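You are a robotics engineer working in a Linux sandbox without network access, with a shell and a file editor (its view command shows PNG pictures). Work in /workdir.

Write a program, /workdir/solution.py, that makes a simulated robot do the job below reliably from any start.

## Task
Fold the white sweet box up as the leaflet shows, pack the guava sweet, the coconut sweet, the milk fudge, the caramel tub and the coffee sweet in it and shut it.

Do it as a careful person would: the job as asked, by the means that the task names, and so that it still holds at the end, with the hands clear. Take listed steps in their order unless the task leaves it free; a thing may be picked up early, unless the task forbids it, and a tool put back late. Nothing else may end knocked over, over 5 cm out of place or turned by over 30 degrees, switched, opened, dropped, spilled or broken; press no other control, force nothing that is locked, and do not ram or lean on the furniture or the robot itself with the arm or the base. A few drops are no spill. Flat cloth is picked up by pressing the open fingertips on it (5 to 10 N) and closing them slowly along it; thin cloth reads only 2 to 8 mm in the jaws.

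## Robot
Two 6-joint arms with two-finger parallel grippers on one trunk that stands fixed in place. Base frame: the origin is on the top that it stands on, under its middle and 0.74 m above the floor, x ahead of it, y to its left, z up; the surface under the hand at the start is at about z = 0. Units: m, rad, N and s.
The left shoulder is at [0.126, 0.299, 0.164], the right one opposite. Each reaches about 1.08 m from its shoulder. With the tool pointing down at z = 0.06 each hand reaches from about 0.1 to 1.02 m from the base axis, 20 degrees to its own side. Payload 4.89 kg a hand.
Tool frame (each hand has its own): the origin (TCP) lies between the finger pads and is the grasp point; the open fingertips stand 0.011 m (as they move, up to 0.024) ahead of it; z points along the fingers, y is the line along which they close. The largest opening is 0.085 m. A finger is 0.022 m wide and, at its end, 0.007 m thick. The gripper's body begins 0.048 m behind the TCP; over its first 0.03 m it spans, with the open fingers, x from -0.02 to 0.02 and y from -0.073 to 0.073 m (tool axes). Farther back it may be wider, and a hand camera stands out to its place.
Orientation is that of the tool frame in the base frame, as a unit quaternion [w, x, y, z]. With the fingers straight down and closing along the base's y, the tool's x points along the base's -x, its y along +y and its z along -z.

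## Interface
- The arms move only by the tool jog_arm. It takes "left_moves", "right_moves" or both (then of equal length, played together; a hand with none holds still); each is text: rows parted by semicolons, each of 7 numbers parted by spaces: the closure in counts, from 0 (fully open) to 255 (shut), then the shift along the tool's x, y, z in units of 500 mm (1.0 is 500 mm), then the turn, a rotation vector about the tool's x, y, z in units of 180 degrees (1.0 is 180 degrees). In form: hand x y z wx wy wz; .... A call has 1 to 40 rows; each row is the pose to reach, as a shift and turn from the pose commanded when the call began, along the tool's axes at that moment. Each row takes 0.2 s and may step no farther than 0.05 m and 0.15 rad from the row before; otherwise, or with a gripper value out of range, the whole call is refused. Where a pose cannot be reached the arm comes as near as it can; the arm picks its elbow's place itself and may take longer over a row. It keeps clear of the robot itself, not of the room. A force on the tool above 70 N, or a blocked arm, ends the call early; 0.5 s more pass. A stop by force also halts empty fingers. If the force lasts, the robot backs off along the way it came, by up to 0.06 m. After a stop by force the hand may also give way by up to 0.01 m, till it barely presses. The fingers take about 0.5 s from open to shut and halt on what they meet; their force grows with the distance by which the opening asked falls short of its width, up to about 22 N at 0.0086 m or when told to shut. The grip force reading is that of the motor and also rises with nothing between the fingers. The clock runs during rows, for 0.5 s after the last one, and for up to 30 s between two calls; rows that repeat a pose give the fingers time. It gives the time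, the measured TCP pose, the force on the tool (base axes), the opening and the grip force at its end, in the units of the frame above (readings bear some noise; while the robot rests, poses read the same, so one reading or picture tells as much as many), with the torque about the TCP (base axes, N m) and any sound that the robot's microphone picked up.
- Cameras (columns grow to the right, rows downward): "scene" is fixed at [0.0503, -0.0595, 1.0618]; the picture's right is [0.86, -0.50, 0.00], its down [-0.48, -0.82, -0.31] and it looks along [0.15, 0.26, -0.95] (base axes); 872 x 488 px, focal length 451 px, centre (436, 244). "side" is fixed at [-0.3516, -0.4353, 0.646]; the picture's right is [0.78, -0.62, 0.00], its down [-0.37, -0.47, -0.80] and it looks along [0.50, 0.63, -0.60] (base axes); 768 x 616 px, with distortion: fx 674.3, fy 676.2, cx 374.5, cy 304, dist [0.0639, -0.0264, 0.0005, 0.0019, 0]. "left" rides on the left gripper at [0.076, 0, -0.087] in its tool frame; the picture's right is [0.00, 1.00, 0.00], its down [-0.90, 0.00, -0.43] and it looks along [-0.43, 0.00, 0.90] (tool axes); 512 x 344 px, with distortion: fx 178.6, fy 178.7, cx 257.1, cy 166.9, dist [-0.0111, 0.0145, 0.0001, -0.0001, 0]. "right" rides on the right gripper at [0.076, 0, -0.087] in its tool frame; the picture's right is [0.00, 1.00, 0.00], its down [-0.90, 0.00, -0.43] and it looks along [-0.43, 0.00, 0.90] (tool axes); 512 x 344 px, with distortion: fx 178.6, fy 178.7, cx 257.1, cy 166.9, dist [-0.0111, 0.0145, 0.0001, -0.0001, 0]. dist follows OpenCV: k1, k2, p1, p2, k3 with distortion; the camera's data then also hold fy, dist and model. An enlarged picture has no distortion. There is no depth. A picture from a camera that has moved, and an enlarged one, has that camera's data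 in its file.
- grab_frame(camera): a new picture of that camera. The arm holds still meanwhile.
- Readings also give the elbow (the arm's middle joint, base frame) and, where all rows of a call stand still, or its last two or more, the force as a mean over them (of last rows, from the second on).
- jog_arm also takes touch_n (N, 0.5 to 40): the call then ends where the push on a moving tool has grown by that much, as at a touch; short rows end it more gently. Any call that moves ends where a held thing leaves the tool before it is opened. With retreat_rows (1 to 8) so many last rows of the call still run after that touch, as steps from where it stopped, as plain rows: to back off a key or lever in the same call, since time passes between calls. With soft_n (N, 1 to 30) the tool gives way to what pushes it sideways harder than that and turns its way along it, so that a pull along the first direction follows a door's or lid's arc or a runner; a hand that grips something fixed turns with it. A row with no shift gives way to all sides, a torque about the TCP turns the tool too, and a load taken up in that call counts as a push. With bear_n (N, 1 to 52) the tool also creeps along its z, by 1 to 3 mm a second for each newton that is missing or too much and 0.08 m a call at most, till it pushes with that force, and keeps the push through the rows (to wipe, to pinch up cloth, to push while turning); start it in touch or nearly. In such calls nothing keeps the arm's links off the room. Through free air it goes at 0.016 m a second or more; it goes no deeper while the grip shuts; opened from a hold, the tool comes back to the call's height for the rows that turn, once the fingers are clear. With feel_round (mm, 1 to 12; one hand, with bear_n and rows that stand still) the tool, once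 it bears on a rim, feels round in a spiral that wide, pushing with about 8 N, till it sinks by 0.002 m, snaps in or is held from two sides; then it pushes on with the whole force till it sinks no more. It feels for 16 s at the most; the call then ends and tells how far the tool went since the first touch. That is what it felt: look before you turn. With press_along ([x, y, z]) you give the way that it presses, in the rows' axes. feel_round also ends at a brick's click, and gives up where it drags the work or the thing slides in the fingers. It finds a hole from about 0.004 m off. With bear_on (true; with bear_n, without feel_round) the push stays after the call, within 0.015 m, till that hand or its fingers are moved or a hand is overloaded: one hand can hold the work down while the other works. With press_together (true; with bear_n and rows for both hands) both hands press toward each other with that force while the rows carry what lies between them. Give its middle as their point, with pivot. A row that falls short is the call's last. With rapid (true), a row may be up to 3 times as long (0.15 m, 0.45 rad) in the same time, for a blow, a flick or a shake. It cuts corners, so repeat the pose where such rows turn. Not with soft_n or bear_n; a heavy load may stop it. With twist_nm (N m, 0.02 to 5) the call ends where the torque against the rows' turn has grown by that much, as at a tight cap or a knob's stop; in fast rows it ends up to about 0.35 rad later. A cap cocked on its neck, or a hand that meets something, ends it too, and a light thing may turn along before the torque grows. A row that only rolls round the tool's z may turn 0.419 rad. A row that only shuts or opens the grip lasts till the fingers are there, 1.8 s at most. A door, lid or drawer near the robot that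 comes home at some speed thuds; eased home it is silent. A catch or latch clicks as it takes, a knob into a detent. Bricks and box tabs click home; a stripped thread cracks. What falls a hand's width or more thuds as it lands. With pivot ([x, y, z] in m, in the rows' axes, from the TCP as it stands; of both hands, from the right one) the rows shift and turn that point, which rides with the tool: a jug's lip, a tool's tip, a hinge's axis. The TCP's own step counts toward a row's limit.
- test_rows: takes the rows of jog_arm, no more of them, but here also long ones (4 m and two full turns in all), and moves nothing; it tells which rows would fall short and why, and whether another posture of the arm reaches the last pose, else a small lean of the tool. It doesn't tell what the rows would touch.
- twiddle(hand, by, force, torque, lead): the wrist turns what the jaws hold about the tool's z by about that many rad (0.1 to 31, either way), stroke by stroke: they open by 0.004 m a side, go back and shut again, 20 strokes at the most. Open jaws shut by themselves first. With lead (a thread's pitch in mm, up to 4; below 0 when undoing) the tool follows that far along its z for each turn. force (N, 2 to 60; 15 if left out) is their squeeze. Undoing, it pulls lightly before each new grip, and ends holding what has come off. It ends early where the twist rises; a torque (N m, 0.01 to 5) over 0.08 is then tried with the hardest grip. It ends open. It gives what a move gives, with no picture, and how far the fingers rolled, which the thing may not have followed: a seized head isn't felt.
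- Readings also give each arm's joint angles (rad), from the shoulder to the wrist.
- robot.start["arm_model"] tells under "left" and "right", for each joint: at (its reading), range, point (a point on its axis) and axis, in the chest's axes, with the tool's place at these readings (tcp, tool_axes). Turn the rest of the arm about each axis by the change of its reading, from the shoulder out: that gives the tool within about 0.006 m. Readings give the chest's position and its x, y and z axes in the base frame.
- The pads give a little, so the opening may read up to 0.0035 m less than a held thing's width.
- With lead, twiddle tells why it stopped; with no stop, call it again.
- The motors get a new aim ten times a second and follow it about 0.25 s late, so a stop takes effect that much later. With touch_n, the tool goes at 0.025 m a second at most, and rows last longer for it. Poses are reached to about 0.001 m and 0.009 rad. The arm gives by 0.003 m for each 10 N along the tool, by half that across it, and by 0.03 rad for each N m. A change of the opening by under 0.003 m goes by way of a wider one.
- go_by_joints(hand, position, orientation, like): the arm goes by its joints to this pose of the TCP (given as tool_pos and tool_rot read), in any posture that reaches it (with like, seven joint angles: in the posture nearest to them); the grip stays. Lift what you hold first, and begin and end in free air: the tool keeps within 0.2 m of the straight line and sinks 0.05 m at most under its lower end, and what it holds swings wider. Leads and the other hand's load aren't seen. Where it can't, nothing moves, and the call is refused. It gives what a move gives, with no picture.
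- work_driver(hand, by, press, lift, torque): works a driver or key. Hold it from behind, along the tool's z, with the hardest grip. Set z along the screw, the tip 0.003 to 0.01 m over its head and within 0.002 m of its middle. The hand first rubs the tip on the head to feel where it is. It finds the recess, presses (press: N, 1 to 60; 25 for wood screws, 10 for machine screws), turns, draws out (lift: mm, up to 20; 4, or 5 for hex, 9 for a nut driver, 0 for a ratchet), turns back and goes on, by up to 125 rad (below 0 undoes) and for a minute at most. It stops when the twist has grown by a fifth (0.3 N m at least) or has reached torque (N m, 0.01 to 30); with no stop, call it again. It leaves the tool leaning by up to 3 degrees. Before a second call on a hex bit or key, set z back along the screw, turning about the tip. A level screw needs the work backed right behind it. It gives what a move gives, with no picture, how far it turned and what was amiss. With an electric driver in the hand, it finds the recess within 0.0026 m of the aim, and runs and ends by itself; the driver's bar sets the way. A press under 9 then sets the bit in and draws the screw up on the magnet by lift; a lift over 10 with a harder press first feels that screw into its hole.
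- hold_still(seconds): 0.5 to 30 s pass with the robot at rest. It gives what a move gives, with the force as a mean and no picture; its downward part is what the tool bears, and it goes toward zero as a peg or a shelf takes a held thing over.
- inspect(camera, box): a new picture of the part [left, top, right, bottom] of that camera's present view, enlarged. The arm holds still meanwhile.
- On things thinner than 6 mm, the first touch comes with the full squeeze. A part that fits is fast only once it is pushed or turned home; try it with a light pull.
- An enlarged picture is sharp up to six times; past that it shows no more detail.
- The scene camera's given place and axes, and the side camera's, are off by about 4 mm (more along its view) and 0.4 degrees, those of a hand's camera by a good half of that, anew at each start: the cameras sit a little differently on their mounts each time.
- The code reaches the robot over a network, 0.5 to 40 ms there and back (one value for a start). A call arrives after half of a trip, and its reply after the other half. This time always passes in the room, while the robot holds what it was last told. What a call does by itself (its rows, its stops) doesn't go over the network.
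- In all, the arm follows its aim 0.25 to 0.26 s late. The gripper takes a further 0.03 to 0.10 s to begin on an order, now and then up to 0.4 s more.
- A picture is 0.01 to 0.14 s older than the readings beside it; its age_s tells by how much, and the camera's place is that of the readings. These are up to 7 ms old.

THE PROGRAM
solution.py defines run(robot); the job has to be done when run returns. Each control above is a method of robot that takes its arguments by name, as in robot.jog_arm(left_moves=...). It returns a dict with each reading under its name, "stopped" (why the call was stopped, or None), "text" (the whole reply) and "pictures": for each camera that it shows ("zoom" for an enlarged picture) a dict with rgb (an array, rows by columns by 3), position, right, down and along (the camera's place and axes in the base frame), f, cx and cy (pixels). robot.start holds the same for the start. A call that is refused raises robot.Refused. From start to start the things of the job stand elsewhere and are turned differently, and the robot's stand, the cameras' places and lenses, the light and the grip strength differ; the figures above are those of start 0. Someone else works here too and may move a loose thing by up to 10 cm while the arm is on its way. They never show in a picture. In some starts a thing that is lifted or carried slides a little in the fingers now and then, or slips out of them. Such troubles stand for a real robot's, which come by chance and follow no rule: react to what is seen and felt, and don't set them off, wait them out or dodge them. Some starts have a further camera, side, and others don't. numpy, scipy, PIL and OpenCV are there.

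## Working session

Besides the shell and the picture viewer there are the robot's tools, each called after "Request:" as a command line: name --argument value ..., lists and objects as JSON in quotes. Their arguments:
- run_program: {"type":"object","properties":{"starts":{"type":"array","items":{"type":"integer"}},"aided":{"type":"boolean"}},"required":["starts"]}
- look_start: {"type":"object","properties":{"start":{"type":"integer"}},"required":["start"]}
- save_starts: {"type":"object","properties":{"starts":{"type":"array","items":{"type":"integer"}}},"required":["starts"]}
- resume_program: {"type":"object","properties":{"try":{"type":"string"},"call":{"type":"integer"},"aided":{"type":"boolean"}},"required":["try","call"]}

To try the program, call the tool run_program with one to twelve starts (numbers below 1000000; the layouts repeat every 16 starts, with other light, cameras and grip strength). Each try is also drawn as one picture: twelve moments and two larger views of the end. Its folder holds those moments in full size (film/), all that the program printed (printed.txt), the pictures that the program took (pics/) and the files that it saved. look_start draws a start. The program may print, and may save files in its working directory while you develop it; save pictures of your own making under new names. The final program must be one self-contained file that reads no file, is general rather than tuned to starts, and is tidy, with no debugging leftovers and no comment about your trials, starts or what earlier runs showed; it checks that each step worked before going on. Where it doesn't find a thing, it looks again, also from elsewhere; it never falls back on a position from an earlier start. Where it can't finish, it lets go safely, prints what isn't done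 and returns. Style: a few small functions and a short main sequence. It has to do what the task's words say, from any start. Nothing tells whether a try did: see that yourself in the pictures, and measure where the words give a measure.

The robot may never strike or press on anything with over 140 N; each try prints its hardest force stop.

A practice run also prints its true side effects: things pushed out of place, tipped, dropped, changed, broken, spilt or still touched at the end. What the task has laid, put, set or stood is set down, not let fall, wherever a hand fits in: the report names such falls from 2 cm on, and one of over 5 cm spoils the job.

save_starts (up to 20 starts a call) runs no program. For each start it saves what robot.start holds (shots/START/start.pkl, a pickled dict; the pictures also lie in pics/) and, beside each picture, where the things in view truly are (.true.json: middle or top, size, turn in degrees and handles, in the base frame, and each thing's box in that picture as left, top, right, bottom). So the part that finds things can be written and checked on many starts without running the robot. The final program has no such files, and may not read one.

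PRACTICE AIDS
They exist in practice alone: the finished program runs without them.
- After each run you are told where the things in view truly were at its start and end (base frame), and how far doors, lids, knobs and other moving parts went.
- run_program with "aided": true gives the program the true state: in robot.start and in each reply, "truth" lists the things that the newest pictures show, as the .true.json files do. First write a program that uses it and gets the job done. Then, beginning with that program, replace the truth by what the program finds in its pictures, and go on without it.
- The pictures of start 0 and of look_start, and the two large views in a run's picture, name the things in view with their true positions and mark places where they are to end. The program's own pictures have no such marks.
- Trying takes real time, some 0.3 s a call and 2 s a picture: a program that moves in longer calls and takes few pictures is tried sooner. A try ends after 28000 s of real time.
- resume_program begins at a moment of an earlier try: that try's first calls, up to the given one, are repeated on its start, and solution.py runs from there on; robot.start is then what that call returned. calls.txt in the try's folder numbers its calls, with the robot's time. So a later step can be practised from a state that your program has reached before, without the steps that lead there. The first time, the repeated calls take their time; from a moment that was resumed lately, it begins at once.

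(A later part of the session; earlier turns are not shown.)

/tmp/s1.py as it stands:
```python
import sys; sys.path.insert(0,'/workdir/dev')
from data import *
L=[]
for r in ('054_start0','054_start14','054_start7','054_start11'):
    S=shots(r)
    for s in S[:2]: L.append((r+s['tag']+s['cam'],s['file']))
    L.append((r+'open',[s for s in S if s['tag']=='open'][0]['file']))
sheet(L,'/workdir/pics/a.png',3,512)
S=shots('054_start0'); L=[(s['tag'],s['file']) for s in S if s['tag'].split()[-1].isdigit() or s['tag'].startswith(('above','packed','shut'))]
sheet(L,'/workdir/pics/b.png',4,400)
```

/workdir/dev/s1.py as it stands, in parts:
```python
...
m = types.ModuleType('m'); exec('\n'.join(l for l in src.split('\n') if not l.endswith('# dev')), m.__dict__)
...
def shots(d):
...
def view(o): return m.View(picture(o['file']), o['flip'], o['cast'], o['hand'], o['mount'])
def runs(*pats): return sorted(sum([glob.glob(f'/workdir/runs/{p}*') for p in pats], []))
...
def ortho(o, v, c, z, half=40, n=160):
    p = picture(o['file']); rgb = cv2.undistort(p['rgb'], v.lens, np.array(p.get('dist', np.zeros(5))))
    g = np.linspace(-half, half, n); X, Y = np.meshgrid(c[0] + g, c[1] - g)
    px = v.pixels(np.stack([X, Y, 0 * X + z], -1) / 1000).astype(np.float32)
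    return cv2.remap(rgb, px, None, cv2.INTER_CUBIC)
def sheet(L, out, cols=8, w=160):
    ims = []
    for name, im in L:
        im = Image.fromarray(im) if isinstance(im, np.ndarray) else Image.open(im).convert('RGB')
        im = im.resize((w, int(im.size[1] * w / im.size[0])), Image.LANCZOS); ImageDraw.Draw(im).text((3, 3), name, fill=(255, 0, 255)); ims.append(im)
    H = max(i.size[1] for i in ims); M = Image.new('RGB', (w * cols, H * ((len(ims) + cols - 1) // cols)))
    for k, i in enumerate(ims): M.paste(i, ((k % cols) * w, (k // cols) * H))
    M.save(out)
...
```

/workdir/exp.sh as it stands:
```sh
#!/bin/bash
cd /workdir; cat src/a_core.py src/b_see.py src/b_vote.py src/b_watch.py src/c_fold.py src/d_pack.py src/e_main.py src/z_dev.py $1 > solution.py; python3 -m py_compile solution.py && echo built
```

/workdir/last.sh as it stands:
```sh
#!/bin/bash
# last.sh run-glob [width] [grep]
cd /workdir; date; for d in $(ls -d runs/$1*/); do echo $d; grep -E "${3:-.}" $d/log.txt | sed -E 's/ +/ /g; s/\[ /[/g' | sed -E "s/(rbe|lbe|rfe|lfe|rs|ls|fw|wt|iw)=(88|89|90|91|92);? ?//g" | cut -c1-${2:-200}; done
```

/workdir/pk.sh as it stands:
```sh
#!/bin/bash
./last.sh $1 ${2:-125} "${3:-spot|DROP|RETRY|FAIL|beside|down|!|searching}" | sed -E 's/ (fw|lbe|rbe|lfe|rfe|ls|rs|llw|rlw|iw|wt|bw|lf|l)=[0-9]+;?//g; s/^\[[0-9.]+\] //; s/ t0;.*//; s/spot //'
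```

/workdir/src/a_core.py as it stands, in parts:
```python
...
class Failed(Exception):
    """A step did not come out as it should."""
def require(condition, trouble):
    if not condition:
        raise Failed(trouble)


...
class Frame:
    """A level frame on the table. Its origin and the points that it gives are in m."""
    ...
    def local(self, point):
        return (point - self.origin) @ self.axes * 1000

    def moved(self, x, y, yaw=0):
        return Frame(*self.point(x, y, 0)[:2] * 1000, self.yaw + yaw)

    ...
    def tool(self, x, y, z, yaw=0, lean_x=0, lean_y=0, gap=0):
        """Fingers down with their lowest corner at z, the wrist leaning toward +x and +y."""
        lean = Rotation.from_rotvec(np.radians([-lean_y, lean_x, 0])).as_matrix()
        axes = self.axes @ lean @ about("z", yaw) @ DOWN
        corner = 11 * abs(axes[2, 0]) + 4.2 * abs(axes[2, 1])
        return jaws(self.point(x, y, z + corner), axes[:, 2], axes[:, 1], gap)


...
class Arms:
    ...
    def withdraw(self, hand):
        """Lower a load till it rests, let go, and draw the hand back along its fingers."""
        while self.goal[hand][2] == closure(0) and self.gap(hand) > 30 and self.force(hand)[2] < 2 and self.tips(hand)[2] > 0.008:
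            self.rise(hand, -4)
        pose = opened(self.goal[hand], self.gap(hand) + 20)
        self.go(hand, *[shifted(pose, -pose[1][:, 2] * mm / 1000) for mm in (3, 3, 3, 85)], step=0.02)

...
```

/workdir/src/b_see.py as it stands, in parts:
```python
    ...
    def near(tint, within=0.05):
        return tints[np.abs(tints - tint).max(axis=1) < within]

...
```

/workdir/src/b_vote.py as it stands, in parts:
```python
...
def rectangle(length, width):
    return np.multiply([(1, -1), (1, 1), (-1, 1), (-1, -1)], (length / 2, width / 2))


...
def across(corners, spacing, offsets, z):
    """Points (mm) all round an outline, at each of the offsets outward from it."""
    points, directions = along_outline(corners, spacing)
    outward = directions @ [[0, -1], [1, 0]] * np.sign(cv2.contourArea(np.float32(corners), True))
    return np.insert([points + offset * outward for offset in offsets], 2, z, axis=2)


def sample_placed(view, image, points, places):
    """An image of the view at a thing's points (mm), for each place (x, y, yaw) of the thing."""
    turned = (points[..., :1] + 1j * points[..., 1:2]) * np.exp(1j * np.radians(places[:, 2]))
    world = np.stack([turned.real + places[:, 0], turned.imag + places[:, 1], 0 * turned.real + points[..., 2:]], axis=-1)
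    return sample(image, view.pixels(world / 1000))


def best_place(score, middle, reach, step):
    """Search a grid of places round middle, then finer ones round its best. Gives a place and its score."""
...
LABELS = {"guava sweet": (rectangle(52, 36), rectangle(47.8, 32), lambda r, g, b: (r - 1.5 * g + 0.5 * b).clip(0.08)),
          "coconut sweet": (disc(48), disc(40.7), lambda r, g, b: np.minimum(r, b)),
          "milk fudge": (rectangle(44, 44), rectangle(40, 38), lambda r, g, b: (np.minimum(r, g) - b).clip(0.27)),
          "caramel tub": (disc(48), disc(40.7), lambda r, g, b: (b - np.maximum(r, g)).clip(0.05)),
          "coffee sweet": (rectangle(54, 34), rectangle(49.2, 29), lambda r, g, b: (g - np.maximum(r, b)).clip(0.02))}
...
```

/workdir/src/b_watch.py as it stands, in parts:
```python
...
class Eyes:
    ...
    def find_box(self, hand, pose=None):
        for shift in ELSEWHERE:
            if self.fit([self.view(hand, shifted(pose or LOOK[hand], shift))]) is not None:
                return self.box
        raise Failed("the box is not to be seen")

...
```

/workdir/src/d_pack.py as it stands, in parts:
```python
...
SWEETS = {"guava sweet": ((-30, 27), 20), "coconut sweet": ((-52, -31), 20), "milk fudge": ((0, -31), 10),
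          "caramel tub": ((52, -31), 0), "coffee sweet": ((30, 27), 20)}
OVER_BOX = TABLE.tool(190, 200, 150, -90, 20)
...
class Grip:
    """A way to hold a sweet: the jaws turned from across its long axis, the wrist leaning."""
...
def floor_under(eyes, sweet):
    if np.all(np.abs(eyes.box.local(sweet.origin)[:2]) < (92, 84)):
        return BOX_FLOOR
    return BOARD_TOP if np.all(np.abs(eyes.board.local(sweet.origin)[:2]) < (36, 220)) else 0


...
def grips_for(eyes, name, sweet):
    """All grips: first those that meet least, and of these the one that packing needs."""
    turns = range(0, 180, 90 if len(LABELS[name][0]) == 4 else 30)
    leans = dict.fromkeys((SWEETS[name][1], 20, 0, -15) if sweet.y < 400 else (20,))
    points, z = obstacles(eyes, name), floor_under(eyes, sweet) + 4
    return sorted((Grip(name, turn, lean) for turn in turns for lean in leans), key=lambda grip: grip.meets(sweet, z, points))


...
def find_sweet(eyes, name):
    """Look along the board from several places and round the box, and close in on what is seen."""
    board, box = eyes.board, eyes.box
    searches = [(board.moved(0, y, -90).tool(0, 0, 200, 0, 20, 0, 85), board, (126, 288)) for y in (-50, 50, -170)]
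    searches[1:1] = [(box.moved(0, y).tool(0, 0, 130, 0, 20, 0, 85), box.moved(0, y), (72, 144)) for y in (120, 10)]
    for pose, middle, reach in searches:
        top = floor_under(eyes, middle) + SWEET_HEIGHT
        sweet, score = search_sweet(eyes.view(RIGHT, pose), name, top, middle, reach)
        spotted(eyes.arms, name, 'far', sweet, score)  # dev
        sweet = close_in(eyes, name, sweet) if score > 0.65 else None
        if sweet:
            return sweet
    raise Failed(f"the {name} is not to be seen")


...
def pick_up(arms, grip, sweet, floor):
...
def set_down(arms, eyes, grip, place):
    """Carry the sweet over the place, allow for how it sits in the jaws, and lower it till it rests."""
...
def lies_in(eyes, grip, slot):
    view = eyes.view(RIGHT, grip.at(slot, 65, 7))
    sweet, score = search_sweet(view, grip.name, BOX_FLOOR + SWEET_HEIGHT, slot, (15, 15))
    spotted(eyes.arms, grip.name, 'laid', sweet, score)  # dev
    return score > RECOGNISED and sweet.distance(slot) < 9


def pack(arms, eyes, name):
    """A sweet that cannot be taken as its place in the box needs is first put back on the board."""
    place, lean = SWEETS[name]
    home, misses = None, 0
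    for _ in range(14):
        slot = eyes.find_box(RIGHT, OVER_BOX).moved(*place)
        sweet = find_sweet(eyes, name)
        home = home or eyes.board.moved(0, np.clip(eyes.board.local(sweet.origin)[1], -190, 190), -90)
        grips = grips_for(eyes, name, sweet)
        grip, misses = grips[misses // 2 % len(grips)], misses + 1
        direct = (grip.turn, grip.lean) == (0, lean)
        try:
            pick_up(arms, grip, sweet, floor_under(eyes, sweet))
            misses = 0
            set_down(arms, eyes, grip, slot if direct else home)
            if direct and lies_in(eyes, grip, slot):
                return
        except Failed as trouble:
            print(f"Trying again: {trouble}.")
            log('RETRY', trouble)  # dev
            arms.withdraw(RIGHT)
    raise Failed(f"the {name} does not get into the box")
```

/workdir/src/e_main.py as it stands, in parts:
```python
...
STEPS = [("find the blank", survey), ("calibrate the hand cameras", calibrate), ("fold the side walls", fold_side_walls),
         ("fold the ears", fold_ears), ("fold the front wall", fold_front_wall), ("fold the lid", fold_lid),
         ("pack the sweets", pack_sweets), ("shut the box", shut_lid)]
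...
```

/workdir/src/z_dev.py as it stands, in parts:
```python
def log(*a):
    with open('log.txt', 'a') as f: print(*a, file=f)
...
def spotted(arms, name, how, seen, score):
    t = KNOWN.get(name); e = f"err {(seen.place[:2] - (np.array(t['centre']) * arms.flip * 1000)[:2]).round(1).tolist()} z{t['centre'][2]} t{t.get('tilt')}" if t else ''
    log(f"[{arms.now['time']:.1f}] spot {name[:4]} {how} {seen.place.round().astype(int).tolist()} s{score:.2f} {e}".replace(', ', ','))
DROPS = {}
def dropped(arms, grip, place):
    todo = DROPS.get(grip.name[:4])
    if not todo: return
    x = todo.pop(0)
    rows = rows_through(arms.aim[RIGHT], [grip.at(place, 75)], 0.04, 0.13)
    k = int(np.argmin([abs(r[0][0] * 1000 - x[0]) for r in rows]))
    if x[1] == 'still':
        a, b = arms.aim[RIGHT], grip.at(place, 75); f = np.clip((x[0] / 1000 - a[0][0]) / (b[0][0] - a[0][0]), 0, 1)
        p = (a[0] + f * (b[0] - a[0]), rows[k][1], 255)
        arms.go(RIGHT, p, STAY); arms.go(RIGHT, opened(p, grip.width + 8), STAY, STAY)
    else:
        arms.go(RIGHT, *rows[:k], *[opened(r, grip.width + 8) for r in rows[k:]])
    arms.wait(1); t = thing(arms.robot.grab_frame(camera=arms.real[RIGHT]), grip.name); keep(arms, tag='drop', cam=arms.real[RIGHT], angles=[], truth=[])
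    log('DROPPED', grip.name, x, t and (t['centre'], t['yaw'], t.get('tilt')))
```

View /tmp/a.png

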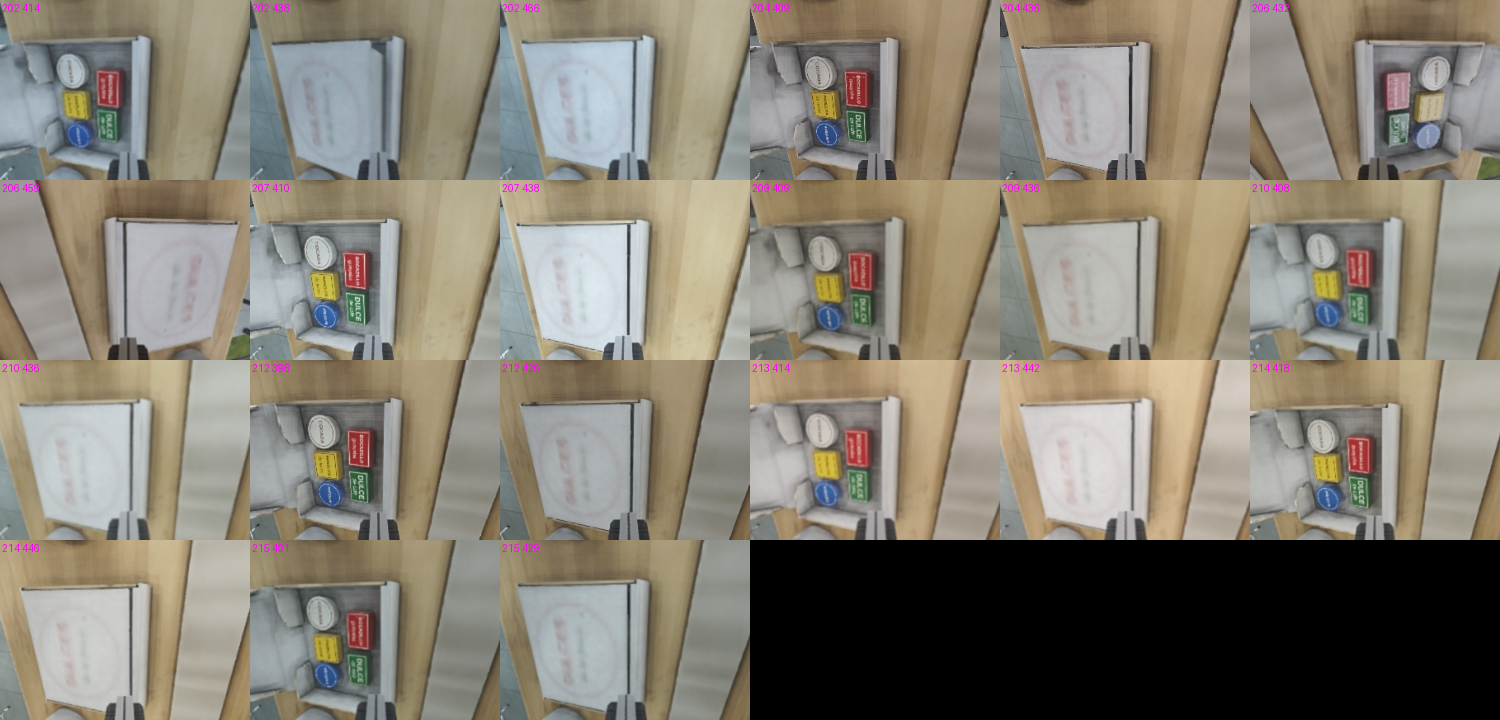

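```bash
cd /workdir; ./exp.sh; cat dev/s1.py | head -40; grep -h DROPPED runs/062*/log.txt runs/063*/log.txt | cut -c1-90
```

```text
built
import sys, json, glob, re, importlib.util, collections, pickle, os
import numpy as np, cv2
from PIL import Image, ImageDraw
sys.path.insert(0, '/workdir/dev')
src = ''.join(open(f'/workdir/src/{n}.py').read() for n in ('a_core', 'b_see', 'b_vote', 'b_watch', 'c_fold', 'd_pack', 'e_main'))
import types
m = types.ModuleType('m'); exec('\n'.join(l for l in src.split('\n') if not l.endswith('# dev')), m.__dict__)
def picture(f):
    p = json.load(open(f[:-4] + '.json')); p = {k: np.array(v) if isinstance(v, list) else v for k, v in p.items()}
    p['rgb'] = np.array(Image.open(f).convert('RGB')); return p
def shots(d):
    S = [json.loads(l) for l in open(d + '/states.txt')]
    F = [f for f in sorted(glob.glob(d + '/pics/*.png')) if not f.split('/')[-1].startswith('000_')]
    eyes = [s['eyes'] for s in S if 'eyes' in s][-1]
    out = []; known = {}; last = None
    for s in S:
        if 'left_tool_pos' in s: last = s
        for t in s.get('truth') or []: known[t['name']] = t
        if 'tag' in s: out.append(dict(tag=s['tag'], cam=s['cam'], flip=np.array(s['flip']), truth=dict(known), seen={t['name'] for t in s.get('truth') or []}, angles=s['angles'], state=last, run=d.split('/')[-1]))
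    assert len(out) == len(F)
    for o, f in zip(out, F):
        o['file'] = f; o['hand'] = o['cam'] if o['flip'][1] > 0 else m.OTHER[o['cam']]; o['cast'] = np.array(eyes['casts'][o['cam']]); o['mount'] = np.array(eyes['mounts'][o['hand']])
    spots = [re.search(r'spot (\S+) (\S+) (\[.*?\]) s(\S+)', l) for l in open(d + '/log.txt') if ' spot ' in l]
    P = [o for o in out if re.search('find_sweet|set_down|lies_in|close_in', o['tag'])]
    if len(P) == len(spots):
        for o, s in zip(P, spots): o.update(name=next(n for n in m.SWEETS if n.startswith(s[1])), how=s[2], place=eval(s[3]), score=float(s[4]))
    return out
def view(o): return m.View(picture(o['file']), o['flip'], o['cast'], o['hand'], o['mount'])
def runs(*pats): return sorted(sum([glob.glob(f'/workdir/runs/{p}*') for p in pats], []))
def true(o, name=None):
    t = o['truth'][name or o['name']]; return np.array(t['centre']) * o['flip'] * 1000, t['yaw'] * o['flip'][1]
def ortho(o, v, c, z, half=40, n=160):
    p = picture(o['file']); rgb = cv2.undistort(p['rgb'], v.lens, np.array(p.get('dist', np.zeros(5))))
    g = np.linspace(-half, half, n); X, Y = np.meshgrid(c[0] + g, c[1] - g)
    px = v.pixels(np.stack([X, Y, 0 * X + z], -1) / 1000).astype(np.float32)
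    return cv2.remap(rgb, px, None, cv2.INTER_CUBIC)
def sheet(L, out, cols=8, w=160):
    ims = []
    for name, im in L:
        im = Image.fromarray(im) if isinstance(im, np.ndarray) else Image.open(im).convert('RGB')
DROPPED guava sweet (215, 'still') ([0.2, 0.311, 0.009], -88.0, 0)
DROPPED guava sweet (150, 'still') ([0.201, 0.312, 0.009], -91.0, 0)
DROPPED coconut sweet (190, 'still') ([0.198, 0.273, 0.009], -46.0, 0)
DROPPED milk fudge (170, 'still') ([0.192, 0.169, 0.022], -103.0, 90)
DROPPED guava sweet 176 ([0.179, 0.264, 0.018], -90.0, 90) BOX [77, 195, 2] -90 t
DROPPED coconut sweet 180 ([0.193, 0.178, 0.009], 174.0, 180) BOX [77, 195, 2] -90 t
DROPPED coconut sweet 168 ([0.188, 0.222, 0.025], -179.0, 121) BOX [77, 196, 2] -90 t
DROPPED milk fudge 182 ([0.213, 0.163, 0.017], -110.0, 162) BOX [77, 196, 2] -90 t
DROPPED milk fudge 176 ([0.22, 0.179, 0.018], -101.0, 0) BOX [77, 195, 2] -90 t
DROPPED milk fudge 146 ([0.138, 0.177, 0.025], -86.0, 90) BOX [77, 195, 2] -90 t
```

```bash
cd /workdir; cat > /tmp/t1.py <<'EOF'
exec(open('/workdir/dev/s1.py').read())
def standing(view, name, near, reach, top=30):
    outline, _, colour = m.LABELS[name]
    strength, edge = colour(view.red, view.green, view.blue), m.across(m.rectangle(np.ptp(outline[:, 0]), 22), 6, (-6, 5), top)
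    def score(places):
        inside, outside = m.sample_placed(view, strength, edge, places)
        return np.nan_to_num(np.tanh((inside - outside) / 0.1)).mean(axis=0)
    return m.best_place(score, near.place, reach, (6, 6, 10))
box = m.Frame(77, 195, -90); L = []
for d in runs('062_start7', '063_start7'):
    for o in shots(d):
        p = np.array(o['state']['right_tool_pos']) * 1000
        if not (80 < p[0] < 200 and p[2] > 110): continue
        v = view(o); out = []
        for n in m.SWEETS:
            t = o['truth'][n]; c = np.array(t['centre']) * 1000
            r = max((standing(v, n, box.moved(0, 81 + s * 32), (18, 108, 20)) for s in (1, -1)), key=lambda f: f[1])
            odd = 30 < (t.get('tilt') or 0) < 150
            out.append(f"{n[:3]}{'*' if odd else ' '}{r[1]:.2f}" + (str((r[0][:2] - c[:2]).round().astype(int)) if odd else ''))
        print(o['file'][-13:-10], p.round()[[0, 2]], ' '.join(out)); L.append((o['file'][-13:-10], ortho(o, v, (150, 210), 30, 110, 300)))
sheet(L[-12:][::2] + L[:2], '/tmp/a.png', 4, 300)
EOF
python3 /tmp/t1.py
```

```text
Traceback (most recent call last):
  File "/tmp/t1.py", line 1, in <module>
    exec(open('/workdir/dev/s1.py').read())
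    ~~~~^^^^^^^^^^^^^^^^^^^^^^^^^^^^^^^^^^^
  File "<string>", line 49, in <module>
  File "<string>", line 42, in sheet
ValueError: max() iterable argument is empty
```

View /tmp/a.png

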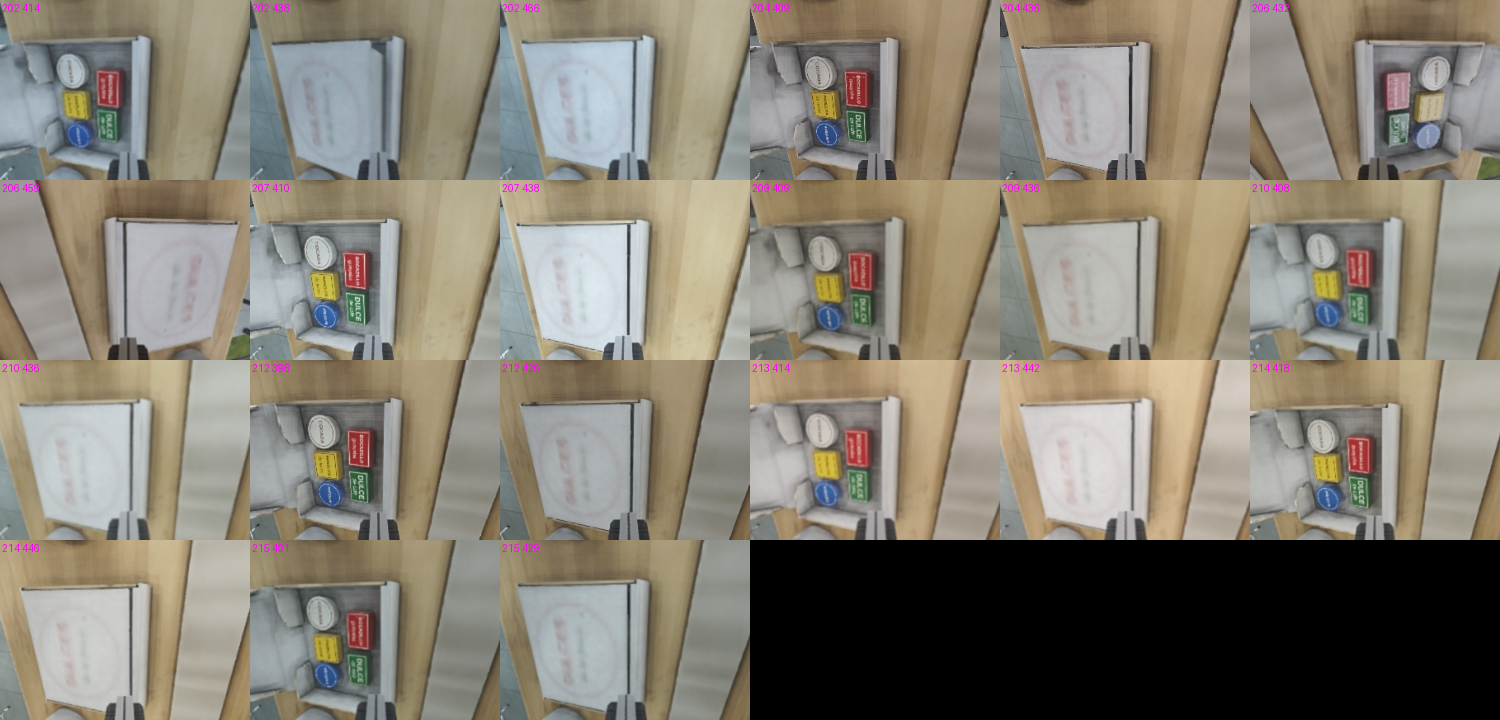

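```bash
cd /workdir; sed -i "1s|.*|import sys; sys.path.insert(0, '/workdir/dev'); from s1 import *|" /tmp/t1.py; python3 /tmp/t1.py
```

```text
227 [171. 164.] gua 0.00 coc 0.90 mil 0.08 car 0.00 cof 0.00
234 [199. 173.] gua 0.00 coc 0.84 mil 0.06 car 0.05 cof 0.00
263 [197. 174.] gua 1.00 coc 0.85 mil 0.04 car 0.04 cof 0.00
291 [198. 174.] gua 0.98 coc 0.85 mil 0.05 car 0.05 cof 0.00
323 [198. 173.] gua 0.00 coc 0.85 mil 0.07 car 0.05 cof 0.00
354 [198. 174.] gua 0.98 coc 0.84 mil 0.05 car 0.05 cof 0.00
387 [199. 123.] gua 0.83 coc 0.89 mil 0.10 car 0.13 cof 0.00
415 [197. 173.] gua 0.98 coc 0.85 mil 0.06 car 0.05 cof 0.00
449 [198. 174.] gua 0.97 coc 0.84 mil 0.05 car 0.06 cof 0.00
477 [198. 174.] gua 0.96 coc 0.89 mil*0.95[-4 -3] car 0.06 cof 0.00
481 [191. 122.] gua 0.90 coc 0.88 mil*1.00[-3 -1] car 0.12 cof 0.00
483 [195. 144.] gua 0.96 coc 0.87 mil*0.99[-3  0] car 0.01 cof 0.00
485 [ 84. 142.] gua 1.00 coc 0.84 mil*0.81[-1 13] car 0.05 cof 0.00
228 [171. 164.] gua 0.00 coc 0.90 mil 0.09 car 0.00 cof 0.00
258 [176. 119.] gua*1.00[-1  3] coc 0.93 mil 0.16 car 0.11 cof 0.00
263 [196. 146.] gua*1.00[-1  0] coc 0.81 mil 0.15 car 0.02 cof 0.00
265 [173. 121.] gua*1.00[-1  0] coc 0.84 mil 0.15 car 0.09 cof 0.00
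267 [ 86. 145.] gua*1.00[1 3] coc 0.82 mil 0.16 car 0.03 cof 0.00
271 [177. 121.] gua*1.00[-1  2] coc 0.84 mil 0.12 car 0.09 cof 0.00
298 [180. 117.] gua*1.00[-1  2] coc 0.94 mil 0.04 car 0.10 cof 0.00
302 [190. 121.] gua*1.00[-1  0] coc 0.94 mil 0.11 car 0.08 cof 0.00
353 [168. 116.] gua*1.00[-1  3] coc*0.88[-65 -65] mil 0.10 car 0.08 cof 0.00
357 [188. 122.] gua*1.00[-2  2] coc*0.91[ -68 -104] mil 0.06 car 0.11 cof 0.00
359 [196. 142.] gua*1.00[-2  3] coc*0.84[-63 -68] mil 0.15 car 0.03 cof 0.00
361 [188. 120.] gua*1.00[-2  1] coc*0.90[ -69 -108] mil 0.07 car 0.11 cof 0.00
365 [186. 122.] gua*1.00[-1  2] coc*0.89[ -71 -110] mil 0.06 car 0.09 cof 0.00
370 [190. 120.] gua*1.00[-1  3] coc*0.92[ -65 -108] mil 0.06 car 0.10 cof 0.00
372 [ 87. 144.] gua*1.00[0 3] coc*0.86[ 6 14] mil 0.14 car 0.05 cof 0.00
376 [188. 121.] gua*1.00[-1  2] coc*0.90[ -68 -109] mil 0.06 car 0.09 cof 0.00
380 [184. 121.] gua*1.00[-1  3] coc*0.89[ -72 -109] mil 0.07 car 0.09 cof 0.00
384 [189. 120.] gua*1.00[-2  3] coc*0.93[ -66 -108] mil 0.06 car 0.11 cof 0.00
388 [187. 121.] gua*1.00[-2  2] coc*0.91[ -69 -108] mil 0.06 car 0.09 cof 0.00
394 [182. 120.] gua*1.00[-1  2] coc*0.88[-61 -64] mil 0.09 car 0.10 cof 0.00
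419 [183. 118.] gua*1.00[-1  3] coc*0.92[0 2] mil 0.94 car 0.05 cof 0.00
473 [176. 118.] gua*1.00[-1 -1] coc*0.84[ 9 13] mil 0.98 car 0.12 cof 0.00
527 [146. 118.] gua*1.00[0 1] coc*0.87[ 5 46] mil*1.00[-1 -2] car 0.05 cof 0.00
```

```bash
cd /workdir; sed -i 's|(inside - outside) / 0.1|(inside - outside) / 0.3|; s|box.moved(0, 81 + s \* 32), (18, 108, 20)) for s in (1, -1))|box.moved(0, y), (r, q, 20)) for y, r, q in ((114, 18, 108), (52, 6, 48)))|' /tmp/t1.py; python3 /tmp/t1.py | cut -c1-100 | awk 'NR%2==0 || /mil\*/'
```

```text
234 [199. 173.] gua 0.00 coc 0.64 mil 0.02 car 0.00 cof 0.00
291 [198. 174.] gua 0.86 coc 0.64 mil 0.02 car 0.01 cof 0.00
354 [198. 174.] gua 0.72 coc 0.65 mil 0.02 car 0.01 cof 0.00
415 [197. 173.] gua 0.73 coc 0.65 mil 0.02 car 0.01 cof 0.00
477 [198. 174.] gua 0.73 coc 0.65 mil*0.78[-5 -5] car 0.01 cof 0.00
481 [191. 122.] gua 0.66 coc 0.52 mil*0.89[-2 -1] car 0.02 cof 0.00
483 [195. 144.] gua 0.67 coc 0.63 mil*0.84[-2 -2] car 0.00 cof 0.00
485 [ 84. 142.] gua 0.36 coc 0.68 mil*0.61[-1 13] car 0.02 cof 0.00
228 [171. 164.] gua 0.00 coc 0.57 mil 0.00 car 0.00 cof 0.00
263 [196. 146.] gua*0.97[-1  2] coc 0.62 mil 0.01 car 0.00 cof 0.00
267 [ 86. 145.] gua*0.96[1 2] coc 0.64 mil 0.02 car 0.01 cof 0.00
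298 [180. 117.] gua*0.97[-1  2] coc 0.81 mil 0.01 car 0.02 cof 0.00
353 [168. 116.] gua*0.97[-1  2] coc*0.68[ 7 22] mil 0.03 car 0.02 cof 0.00
359 [196. 142.] gua*0.96[-1  3] coc*0.69[4 7] mil 0.01 car 0.00 cof 0.00
365 [186. 122.] gua*0.97[-1  2] coc*0.61[-60 -67] mil 0.02 car 0.02 cof 0.00
372 [ 87. 144.] gua*0.96[1 3] coc*0.73[ 2 26] mil 0.02 car 0.02 cof 0.00
380 [184. 121.] gua*0.97[-1  3] coc*0.65[ 1 13] mil 0.02 car 0.02 cof 0.00
388 [187. 121.] gua*0.97[-1  2] coc*0.70[ 1 13] mil 0.02 car 0.02 cof 0.00
419 [183. 118.] gua*0.97[-1  2] coc*0.88[-2  6] mil 0.70 car 0.01 cof 0.00
527 [146. 118.] gua*0.97[-1  2] coc*0.76[ 5 11] mil*0.87[-2 -1] car 0.02 cof 0.00
```

View /tmp/a.png

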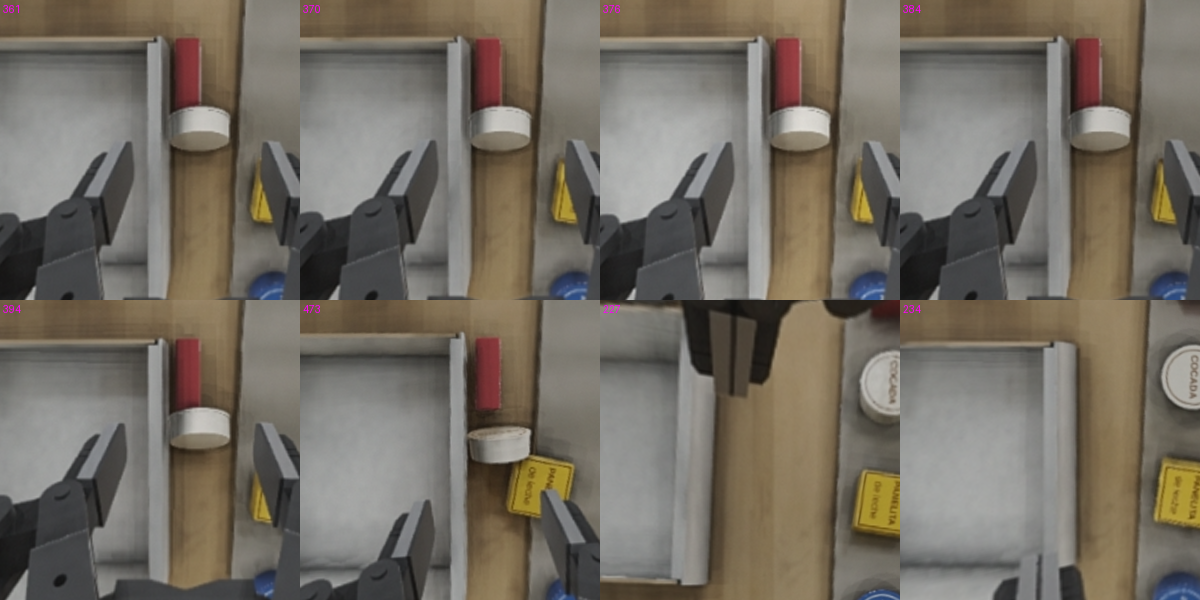

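```bash
cd /workdir; cat >> src/b_vote.py <<'EOF'


def search_standing(view, name, near, reach):
    """Where round the frame near a sweet stands on edge along its x. Gives a frame and a score up to 1."""
    outline, _, colour = LABELS[name]
    strength = colour(view.red, view.green, view.blue)
    edge = across(rectangle(np.ptp(outline[:, 0]), 22), 6, (-6, 5), 30)

    def score(places):
        inside, outside = sample_placed(view, strength, edge, places)
        return np.nan_to_num(np.tanh((inside - outside) / 0.3)).mean(axis=0)

    place, best = best_place(score, near.place, (*reach, 20), (6, 6, 10))
    return Frame(*place), best
EOF
python3 - <<'EOF'
p='/workdir/src/d_pack.py'; s=open(p).read()
s=s.replace('''            return sweet
    raise Failed(f"the {name} is not to be seen")
''','''            return sweet
    return None
''')
old=s[s.index('def pack('):]
new='''def lay_flat(arms, eyes, name, home):
    """A sweet that fell over the front wall may stand on edge: take it by its ends and tip it over on the board."""
    outside, inside = eyes.box.moved(0, 114), eyes.box.moved(0, 52)
    for near, side, reach in ((outside, 1, (18, 108)), (inside, -1, (12, 48)), (home, 1, (24, 24))):
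        sweet, score = search_standing(eyes.view(RIGHT, near.tool(0, 0, 110, 0, 20, 0, 85)), name, near, reach)
        spotted(arms, name, 'edge', sweet, score)  # dev
        if score > 0.7:
            pick_up(arms, Grip(name, 90, 20 * side), sweet.moved(0, 4 * side), floor_under(eyes, sweet))
            return set_down(arms, eyes, Grip(name, 90, -20 * side), home)
    raise Failed(f"the {name} is not to be seen")


def pack(arms, eyes, name):
    """A sweet that cannot be taken as its place in the box needs is first put back on the board."""
    place, lean = SWEETS[name]
    home, misses = None, 0
    for _ in range(14):
        slot = eyes.find_box(RIGHT, OVER_BOX).moved(*place)
        sweet = find_sweet(eyes, name)
        require(sweet or home, f"the {name} is not to be seen")
        home = home or eyes.board.moved(0, np.clip(eyes.board.local(sweet.origin)[1], -190, 190), -90)
        try:
            if not sweet:
                lay_flat(arms, eyes, name, home)
                continue
            grips = grips_for(eyes, name, sweet)
            grip, misses = grips[misses // 2 % len(grips)], misses + 1
            direct = (grip.turn, grip.lean) == (0, lean)
            pick_up(arms, grip, sweet, floor_under(eyes, sweet))
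            misses = 0
            set_down(arms, eyes, grip, slot if direct else home)
            if direct and lies_in(eyes, grip, slot):
                return
        except Failed as trouble:
            print(f"Trying again: {trouble}.")
            log('RETRY', trouble)  # dev
            arms.withdraw(RIGHT)
    raise Failed(f"the {name} does not get into the box")
'''
open(p,'w').write(s.replace(old,new))
p='/workdir/src/z_dev.py'; s=open(p).read()
s=s.replace("    if not todo: return\n","    if not todo or place.x > 200: return\n")
open(p,'w').write(s)
EOF
cat > /tmp/x7.py <<'EOF'

DROPS.update(guav=[(176,'still')], coco=[(172,'still')], milk=[(146,'still'),(170,'still')], cara=[(172,'still')], coff=[(150,'still')]); STEPS.pop()
EOF
./exp.sh /tmp/x7.py
```

```text
built
```

Request:
resume_program --try "061_start7" --call 185 --aided true

```text
start 7: the program ran to its end; ended at 1304 s after 856 calls; force stops 0; side effects: none; picture: runs/072_start7/film.png
truly, at the start (base frame, m): white sweet box middle [0.014, 0.187, 0.002], turned -178.0 degrees; guava sweet middle [0.262, 0.352, 0.018], turned -89.0 degrees; white sweet box inside top [0.014, 0.185, 0.003], turned -178.0 degrees; coconut sweet middle [0.258, 0.262, 0.018], turned -93.0 degrees; milk fudge middle [0.254, 0.172, 0.018], turned -99.0 degrees; caramel tub middle [0.249, 0.083, 0.018], turned -93.0 degrees; coffee sweet middle [0.245, -0.007, 0.018], turned -90.0 degrees; sweet box leaflet middle [0.471, 0.202, 0.133], turned -79.0 degrees; yellow face cloth middle [0.306, 0.663, 0.02], its own corners [[0.208, 0.677, 0.003], [0.285, 0.605, 0.003], [0.479, 0.682, 0.003], [0.275, 0.773, 0.005]], 34% lying open; sweets board middle [0.254, 0.172, 0.005],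 turned -93.0 degrees; white sweet box left back ear middle [0.134, 0.083, 0.002], turned to 0.0 degrees (shut 90.0, open 0.0); white sweet box left lid wing middle [0.128, -0.024, 0.002], turned to 0.0 degrees (shut 90.0, open 0.0); red sock middle [0.295, -0.303, 0.008], its own corners (two of the hem, then the upper outer ends) [[0.153, -0.271, 0.012], [0.289, -0.369, 0.008], [0.446, -0.291, 0.011], [0.418, -0.242, 0.016]], the middle of its top edge [0.266, -0.299, 0.006], 100% lying open; red sock middle [0.294, -0.299, 0.002], its own corners (two of the hem, then the upper outer ends) [[0.152, -0.267, 0.004], [0.289, -0.366, 0.002], [0.447, -0.288, 0.003], [0.417, -0.236, 0.006]], the middle of its top edge [0.266, -0.295, 0.001], 100% lying open; white sweet box left front ear middle [0.125, 0.301, 0.002], turned to -0.0 degrees (shut 90.0, open 0.0)
truly, at the end (base frame, m): white sweet box middle [0.077, 0.195, 0.002], turned 90.0 degrees; guava sweet middle [0.099, 0.227, 0.012], turned -94.0 degrees; white sweet box inside top [0.075, 0.195, 0.003], turned 90.0 degrees; coconut sweet middle [0.044, 0.248, 0.012], turned -89.0 degrees; milk fudge middle [0.043, 0.194, 0.012], turned -90.0 degrees; caramel tub middle [0.042, 0.142, 0.012], turned -84.0 degrees; coffee sweet middle [0.125, 0.167, 0.03], turned 176.0 degrees; white sweet box lid flap middle [-0.169, 0.197, 0.15], turned to 55.3 degrees (shut 90.0, open 0.0); white sweet box lid middle [-0.108, 0.197, 0.08], turned to 1.4 degrees (shut 90.0, open 0.0); white sweet box right lid wing middle [-0.099, 0.28, 0.097], turned to 102.0 degrees (shut 90.0, open 0.0); white sweet box left lid wing middle [-0.1, 0.113, 0.097], turned to 101.2 degrees (shut 90.0, open 0.0); white sweet box left front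 ear middle [0.157, 0.132, 0.026], turned to 89.6 degrees (shut 90.0, open 0.0); white sweet box left side middle [0.076, 0.104, 0.026], turned to 90.1 degrees (shut 90.0, open 0.0); white sweet box wall top middle [0.158, 0.195, 0.051], turned to 89.3 degrees (shut 90.0, open 0.0); red sock middle [0.295, -0.303, 0.008], its own corners (two of the hem, then the upper outer ends) [[0.153, -0.271, 0.012], [0.289, -0.369, 0.008], [0.446, -0.291, 0.011], [0.418, -0.242, 0.016]], the middle of its top edge [0.266, -0.299, 0.006], 100% lying open; sweets board middle [0.254, 0.173, 0.005], turned -93.0 degrees
truly, parts that move: white sweet box left back ear turns from 90 (shut) to 0 (open) degrees: 0 at the start, -78.9 to 172 on the way, 90.3 at the end; white sweet box left lid wing turns from 90 (shut) to 0 (open) degrees: 0 at the start, 0 to 170.7 on the way, 101.2 at the end; white sweet box left front ear turns from 90 (shut) to 0 (open) degrees: -0 at the start, -78.9 to 172 on the way, 89.6 at the end; white sweet box lid flap turns from 90 (shut) to 0 (open) degrees: 0 at the start, -38.5 to 99.1 on the way, 55.3 at the end; white sweet box lid turns from 90 (shut) to 0 (open) degrees: 0 at the start, -1.6 to 6.7 on the way, 1.4 at the end; white sweet box left side turns from 90 (shut) to 0 (open) degrees: 0 at the start, 0 to 161.2 on the way, 90.1 at the end; white sweet box front wall turns from 90 (shut) to 0 (open) degrees: -0 at the start, -0 to 90.6 on the way, 89.4 at the end; white sweet box back wall turns from 90 (shut) to 0 (open) degrees: -0 at the start, -0.1 to 90.6 on the way, 37.1 at the end
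Trying again: the guava sweet has slipped out.
Trying again: the coconut sweet has slipped out.
Trying again: the milk fudge has slipped out.
Trying again: the milk fudge has slipped out.
Trying again: the caramel tub has slipped out.
Trying again: the coffee sweet has slipped out.
Trying again: the coffee sweet is not to be seen.
Trying again: the coffee sweet is not to be seen.
Trying again: the coffee sweet is not between the fingers.
Trying again: the coffee sweet is not to be seen.
Trying again: the coffee sweet is not to be seen.
Trying again: the coffee sweet is not to be seen.
Trying again: the coffee sweet is not to be seen.
Trying again: the coffee sweet is not to be seen.
Trying again: the coffee sweet is not to be seen.
Trying again: the coffee sweet is not to be seen.
Trying again: the coffee sweet is not to be seen.
Trying again: the coffee sweet is not to be seen.
Trying again: the coffee sweet is not to be seen.
Stopped: the coffee sweet does not get into the box. Not done: pack the sweets.
```

```bash
cd /workdir; ./pk.sh $(ls runs | tail -1) 100 "spot .* (58|edge|laid)|DROP|RETRY|FAIL|beside [0-9]+ [1-9]|!" | sed -E 's/ \|\| BOX.*//; s/ sweet| fudge| tub//; s/ BOX.*//'
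```

```text
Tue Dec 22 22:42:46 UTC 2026
runs/072_start7/
guav 58 [261,354,-88] s1.86 err [-0.7,1.7] z0.018 t0
DROPPED guava (176, 'still') ([0.182, 0.283, 0.018], -90.0, 90)
RETRY the guava has slipped out
guav edge [180,284,-90] s0.97 err [-1.6,0.9] z0.018 t90
beside 4 90 20 r: p=[192,284,26] F=[0.0,0.5,-0.9] w=64.9
guav 58 [237,356,-93] s1.86 err [-1.3,1.3] z0.018 t0
guav laid [102,229,-90] s1.79 err [-1.2,1.0] z0.012 t0
coco 58 [257,263,-90] s1.84 err [-1.3,1.3] z0.018 t0
DROPPED coconut (172, 'still') ([0.211, 0.259, 0.015], -87.0, 164)
RETRY the coconut has slipped out
coco 58 [208,260,-90] s1.10 err [-2.7,1.3] z0.015 t164
beside 4 90 -15 r: p=[202,260,27] F=[0.6,-0.3,-0.4] w=61.2
coco 58 [260,263,-90] s1.08 err [-1.3,1.0] z0.018 t180
coco laid [43,247,-90] s1.00 err [-0.8,-1.1] z0.012 t180
milk 58 [252,173,-98] s1.67 err [-1.0,1.0] z0.018 t0
DROPPED milk (146, 'still') ([0.133, 0.187, 0.025], -98.0, 90)
RETRY the milk has slipped out
milk edge [206,172,-97] s0.01 err [73.4,-14.9] z0.025 t90
milk edge [134,187,-99] s0.87 err [0.8,0.3] z0.025 t90
beside 7 90 -20 r: p=[121,188,32] F=[0.2,-0.5,1.2] w=56.9
milk 58 [279,170,-93] s1.66 err [-1.3,0.3] z0.018 t0
DROPPED milk (170, 'still') ([0.203, 0.183, 0.014], -91.0, 165)
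RETRY the milk has slipped out
milk 58 [204,184,-93] s1.07 err [1.0,1.3] z0.014 t165
beside 4 90 -15 r: p=[197,184,29] F=[0.7,1.2,-1.0] w=57.0
milk 58 [256,172,-93] s1.23 err [2.0,0.7] z0.018 t180
milk laid [43,192,-90] s1.02 err [-0.8,-1.8] z0.012 t180
cara 58 [248,84,-90] s1.73 err [-0.7,1.0] z0.018 t0
DROPPED caramel (172, 'still') ([0.172, 0.105, 0.024], -91.0, 91)
RETRY the caramel has slipped out
cara edge [170,108,-92] s0.84 err [-1.9,3.2] z0.024 t91
beside 4 90 20 r: p=[179,106,31] F=[0.3,-0.7,-0.2] w=61.4
cara 58 [223,83,-90] s1.74 err [-1.0,1.7] z0.018 t0
cara laid [41,143,-90] s1.71 err [-1.2,0.9] z0.012 t0
coff 58 [244,-6,-90] s1.72 err [-1.0,1.3] z0.018 t0
DROPPED coffee (150, 'still') ([0.145, 0.106, 0.06], -91.0, 4)
RETRY the coffee has slipped out
coff 58 [148,86,-92] s1.09 err [3.0,-20.3] z0.06 t4
coff 58 [149,88,-92] s1.11 err [4.3,-17.7] z0.06 t4
coff 58 [147,86,-92] s1.19 err [2.4,-20.0] z0.06 t4
coff 58 [148,87,-92] s1.14 err [3.0,-19.4] z0.06 t4
coff 58 [149,85,-92] s1.17 err [3.7,-20.7] z0.06 t4
coff 58 [148,86,-92] s1.14 err [3.0,-20.1] z0.06 t4
coff 58 [147,86,-92] s1.17 err [2.3,-19.7] z0.06 t4
coff 58 [151,104,-92] s1.11 err [5.7,-2.3] z0.06 t4
coff edge [171,268,-100] s0.00 err [26.4,162.0] z0.06 t4
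coff edge [135,244,-70] s0.00 err [-9.6,138.3] z0.06 t4
coff edge [218,2,-80] s0.00 err [72.9,-103.7] z0.06 t4
RETRY the coffee is not to be seen
coff 58 [148,86,-92] s1.12 err [3.0,-19.7] z0.06 t4
coff 58 [151,87,-92] s1.06 err [5.7,-19.0] z0.06 t4
coff 58 [148,86,-92] s1.11 err [2.6,-19.9] z0.06 t4
coff 58 [152,86,-92] s1.13 err [6.6,-19.9] z0.06 t4
coff 58 [150,88,-92] s1.20 err [5.3,-18.5] z0.06 t4
coff 58 [149,86,-92] s1.14 err [3.7,-19.7] z0.06 t4
coff 58 [151,88,-92] s1.10 err [6.3,-18.3] z0.06 t4
coff edge [186,308,-77] s0.00 err [40.6,202.2] z0.06 t4
coff edge [124,229,-104] s0.00 err [-21.4,122.6] z0.06 t4
coff edge [241,-33,-109] s0.00 err [95.5,-139.0] z0.06 t4
RETRY the coffee is not to be seen
coff 58 [148,88,-92] s1.16 err [3.0,-18.3] z0.06 t4
RETRY the coffee is not between the fingers
coff edge [202,256,-70] s0.00 err [76.6,88.8] z0.03 t90
coff edge [124,165,-99] s0.45 err [-1.4,-2.1] z0.03 t90
coff edge [258,18,-106] s0.00 err [132.9,-148.7] z0.03 t90
RETRY the coffee is not to be seen
coff edge [177,138,-104] s0.00 err [52.2,-29.0] z0.03 t90
coff edge [124,164,-99] s0.44 err [-1.1,-2.5] z0.03 t90
coff edge [234,-14,-90] s0.00 err [108.9,-180.7] z0.03 t90
RETRY the coffee is not to be seen
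coff edge [172,106,-110] s0.00 err [46.8,-60.8] z0.03 t90
coff edge [124,165,-99] s0.45 err [-1.2,-2.4] z0.03 t90
coff edge [220,-18,-113] s0.00 err [94.9,-184.7] z0.03 t90
RETRY the coffee is not to be seen
coff edge [198,230,-87] s0.00 err [72.5,63.2] z0.03 t90
coff edge [124,165,-101] s0.45 err [-0.8,-1.7] z0.03 t90
coff edge [222,-6,-100] s0.00 err [96.9,-172.7] z0.03 t90
RETRY the coffee is not to be seen
coff edge [176,272,-104] s0.00 err [50.6,104.8] z0.03 t90
coff edge [124,165,-99] s0.44 err [-1.4,-2.1] z0.03 t90
coff edge [248,14,-106] s0.00 err [122.9,-152.7] z0.03 t90
RETRY the coffee is not to be seen
coff edge [208,292,-110] s0.00 err [82.5,124.9] z0.03 t90
coff edge [124,165,-101] s0.44 err [-0.8,-2.3] z0.03 t90
coff edge [252,-16,-76] s0.00 err [126.9,-182.7] z0.03 t90
RETRY the coffee is not to be seen
coff edge [196,243,-71] s0.00 err [71.2,75.8] z0.03 t90
coff edge [125,165,-101] s0.44 err [-0.1,-2.0] z0.03 t90
coff edge [259,-19,-112] s0.00 err [133.5,-186.0] z0.03 t90
RETRY the coffee is not to be seen
coff edge [208,88,-80] s0.00 err [82.5,-78.9] z0.03 t90
coff edge [124,164,-99] s0.44 err [-1.5,-2.7] z0.03 t90
coff edge [254,10,-106] s0.00 err [128.9,-156.7] z0.03 t90
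RETRY the coffee is not to be seen
coff edge [191,300,-64] s0.00 err [66.3,133.0] z0.03 t90
coff edge [124,165,-100] s0.44 err [-1.0,-1.9] z0.03 t90
coff edge [250,-12,-93] s0.00 err [124.9,-178.7] z0.03 t90
RETRY the coffee is not to be seen
coff edge [170,196,-87] s0.00 err [44.7,29.0] z0.03 t90
coff edge [125,165,-103] s0.43 err [0.0,-2.0] z0.03 t90
coff edge [242,-10,-103] s0.00 err [116.9,-176.7] z0.03 t90
RETRY the coffee is not to be seen
FAILED the coffee does not get into the box
```

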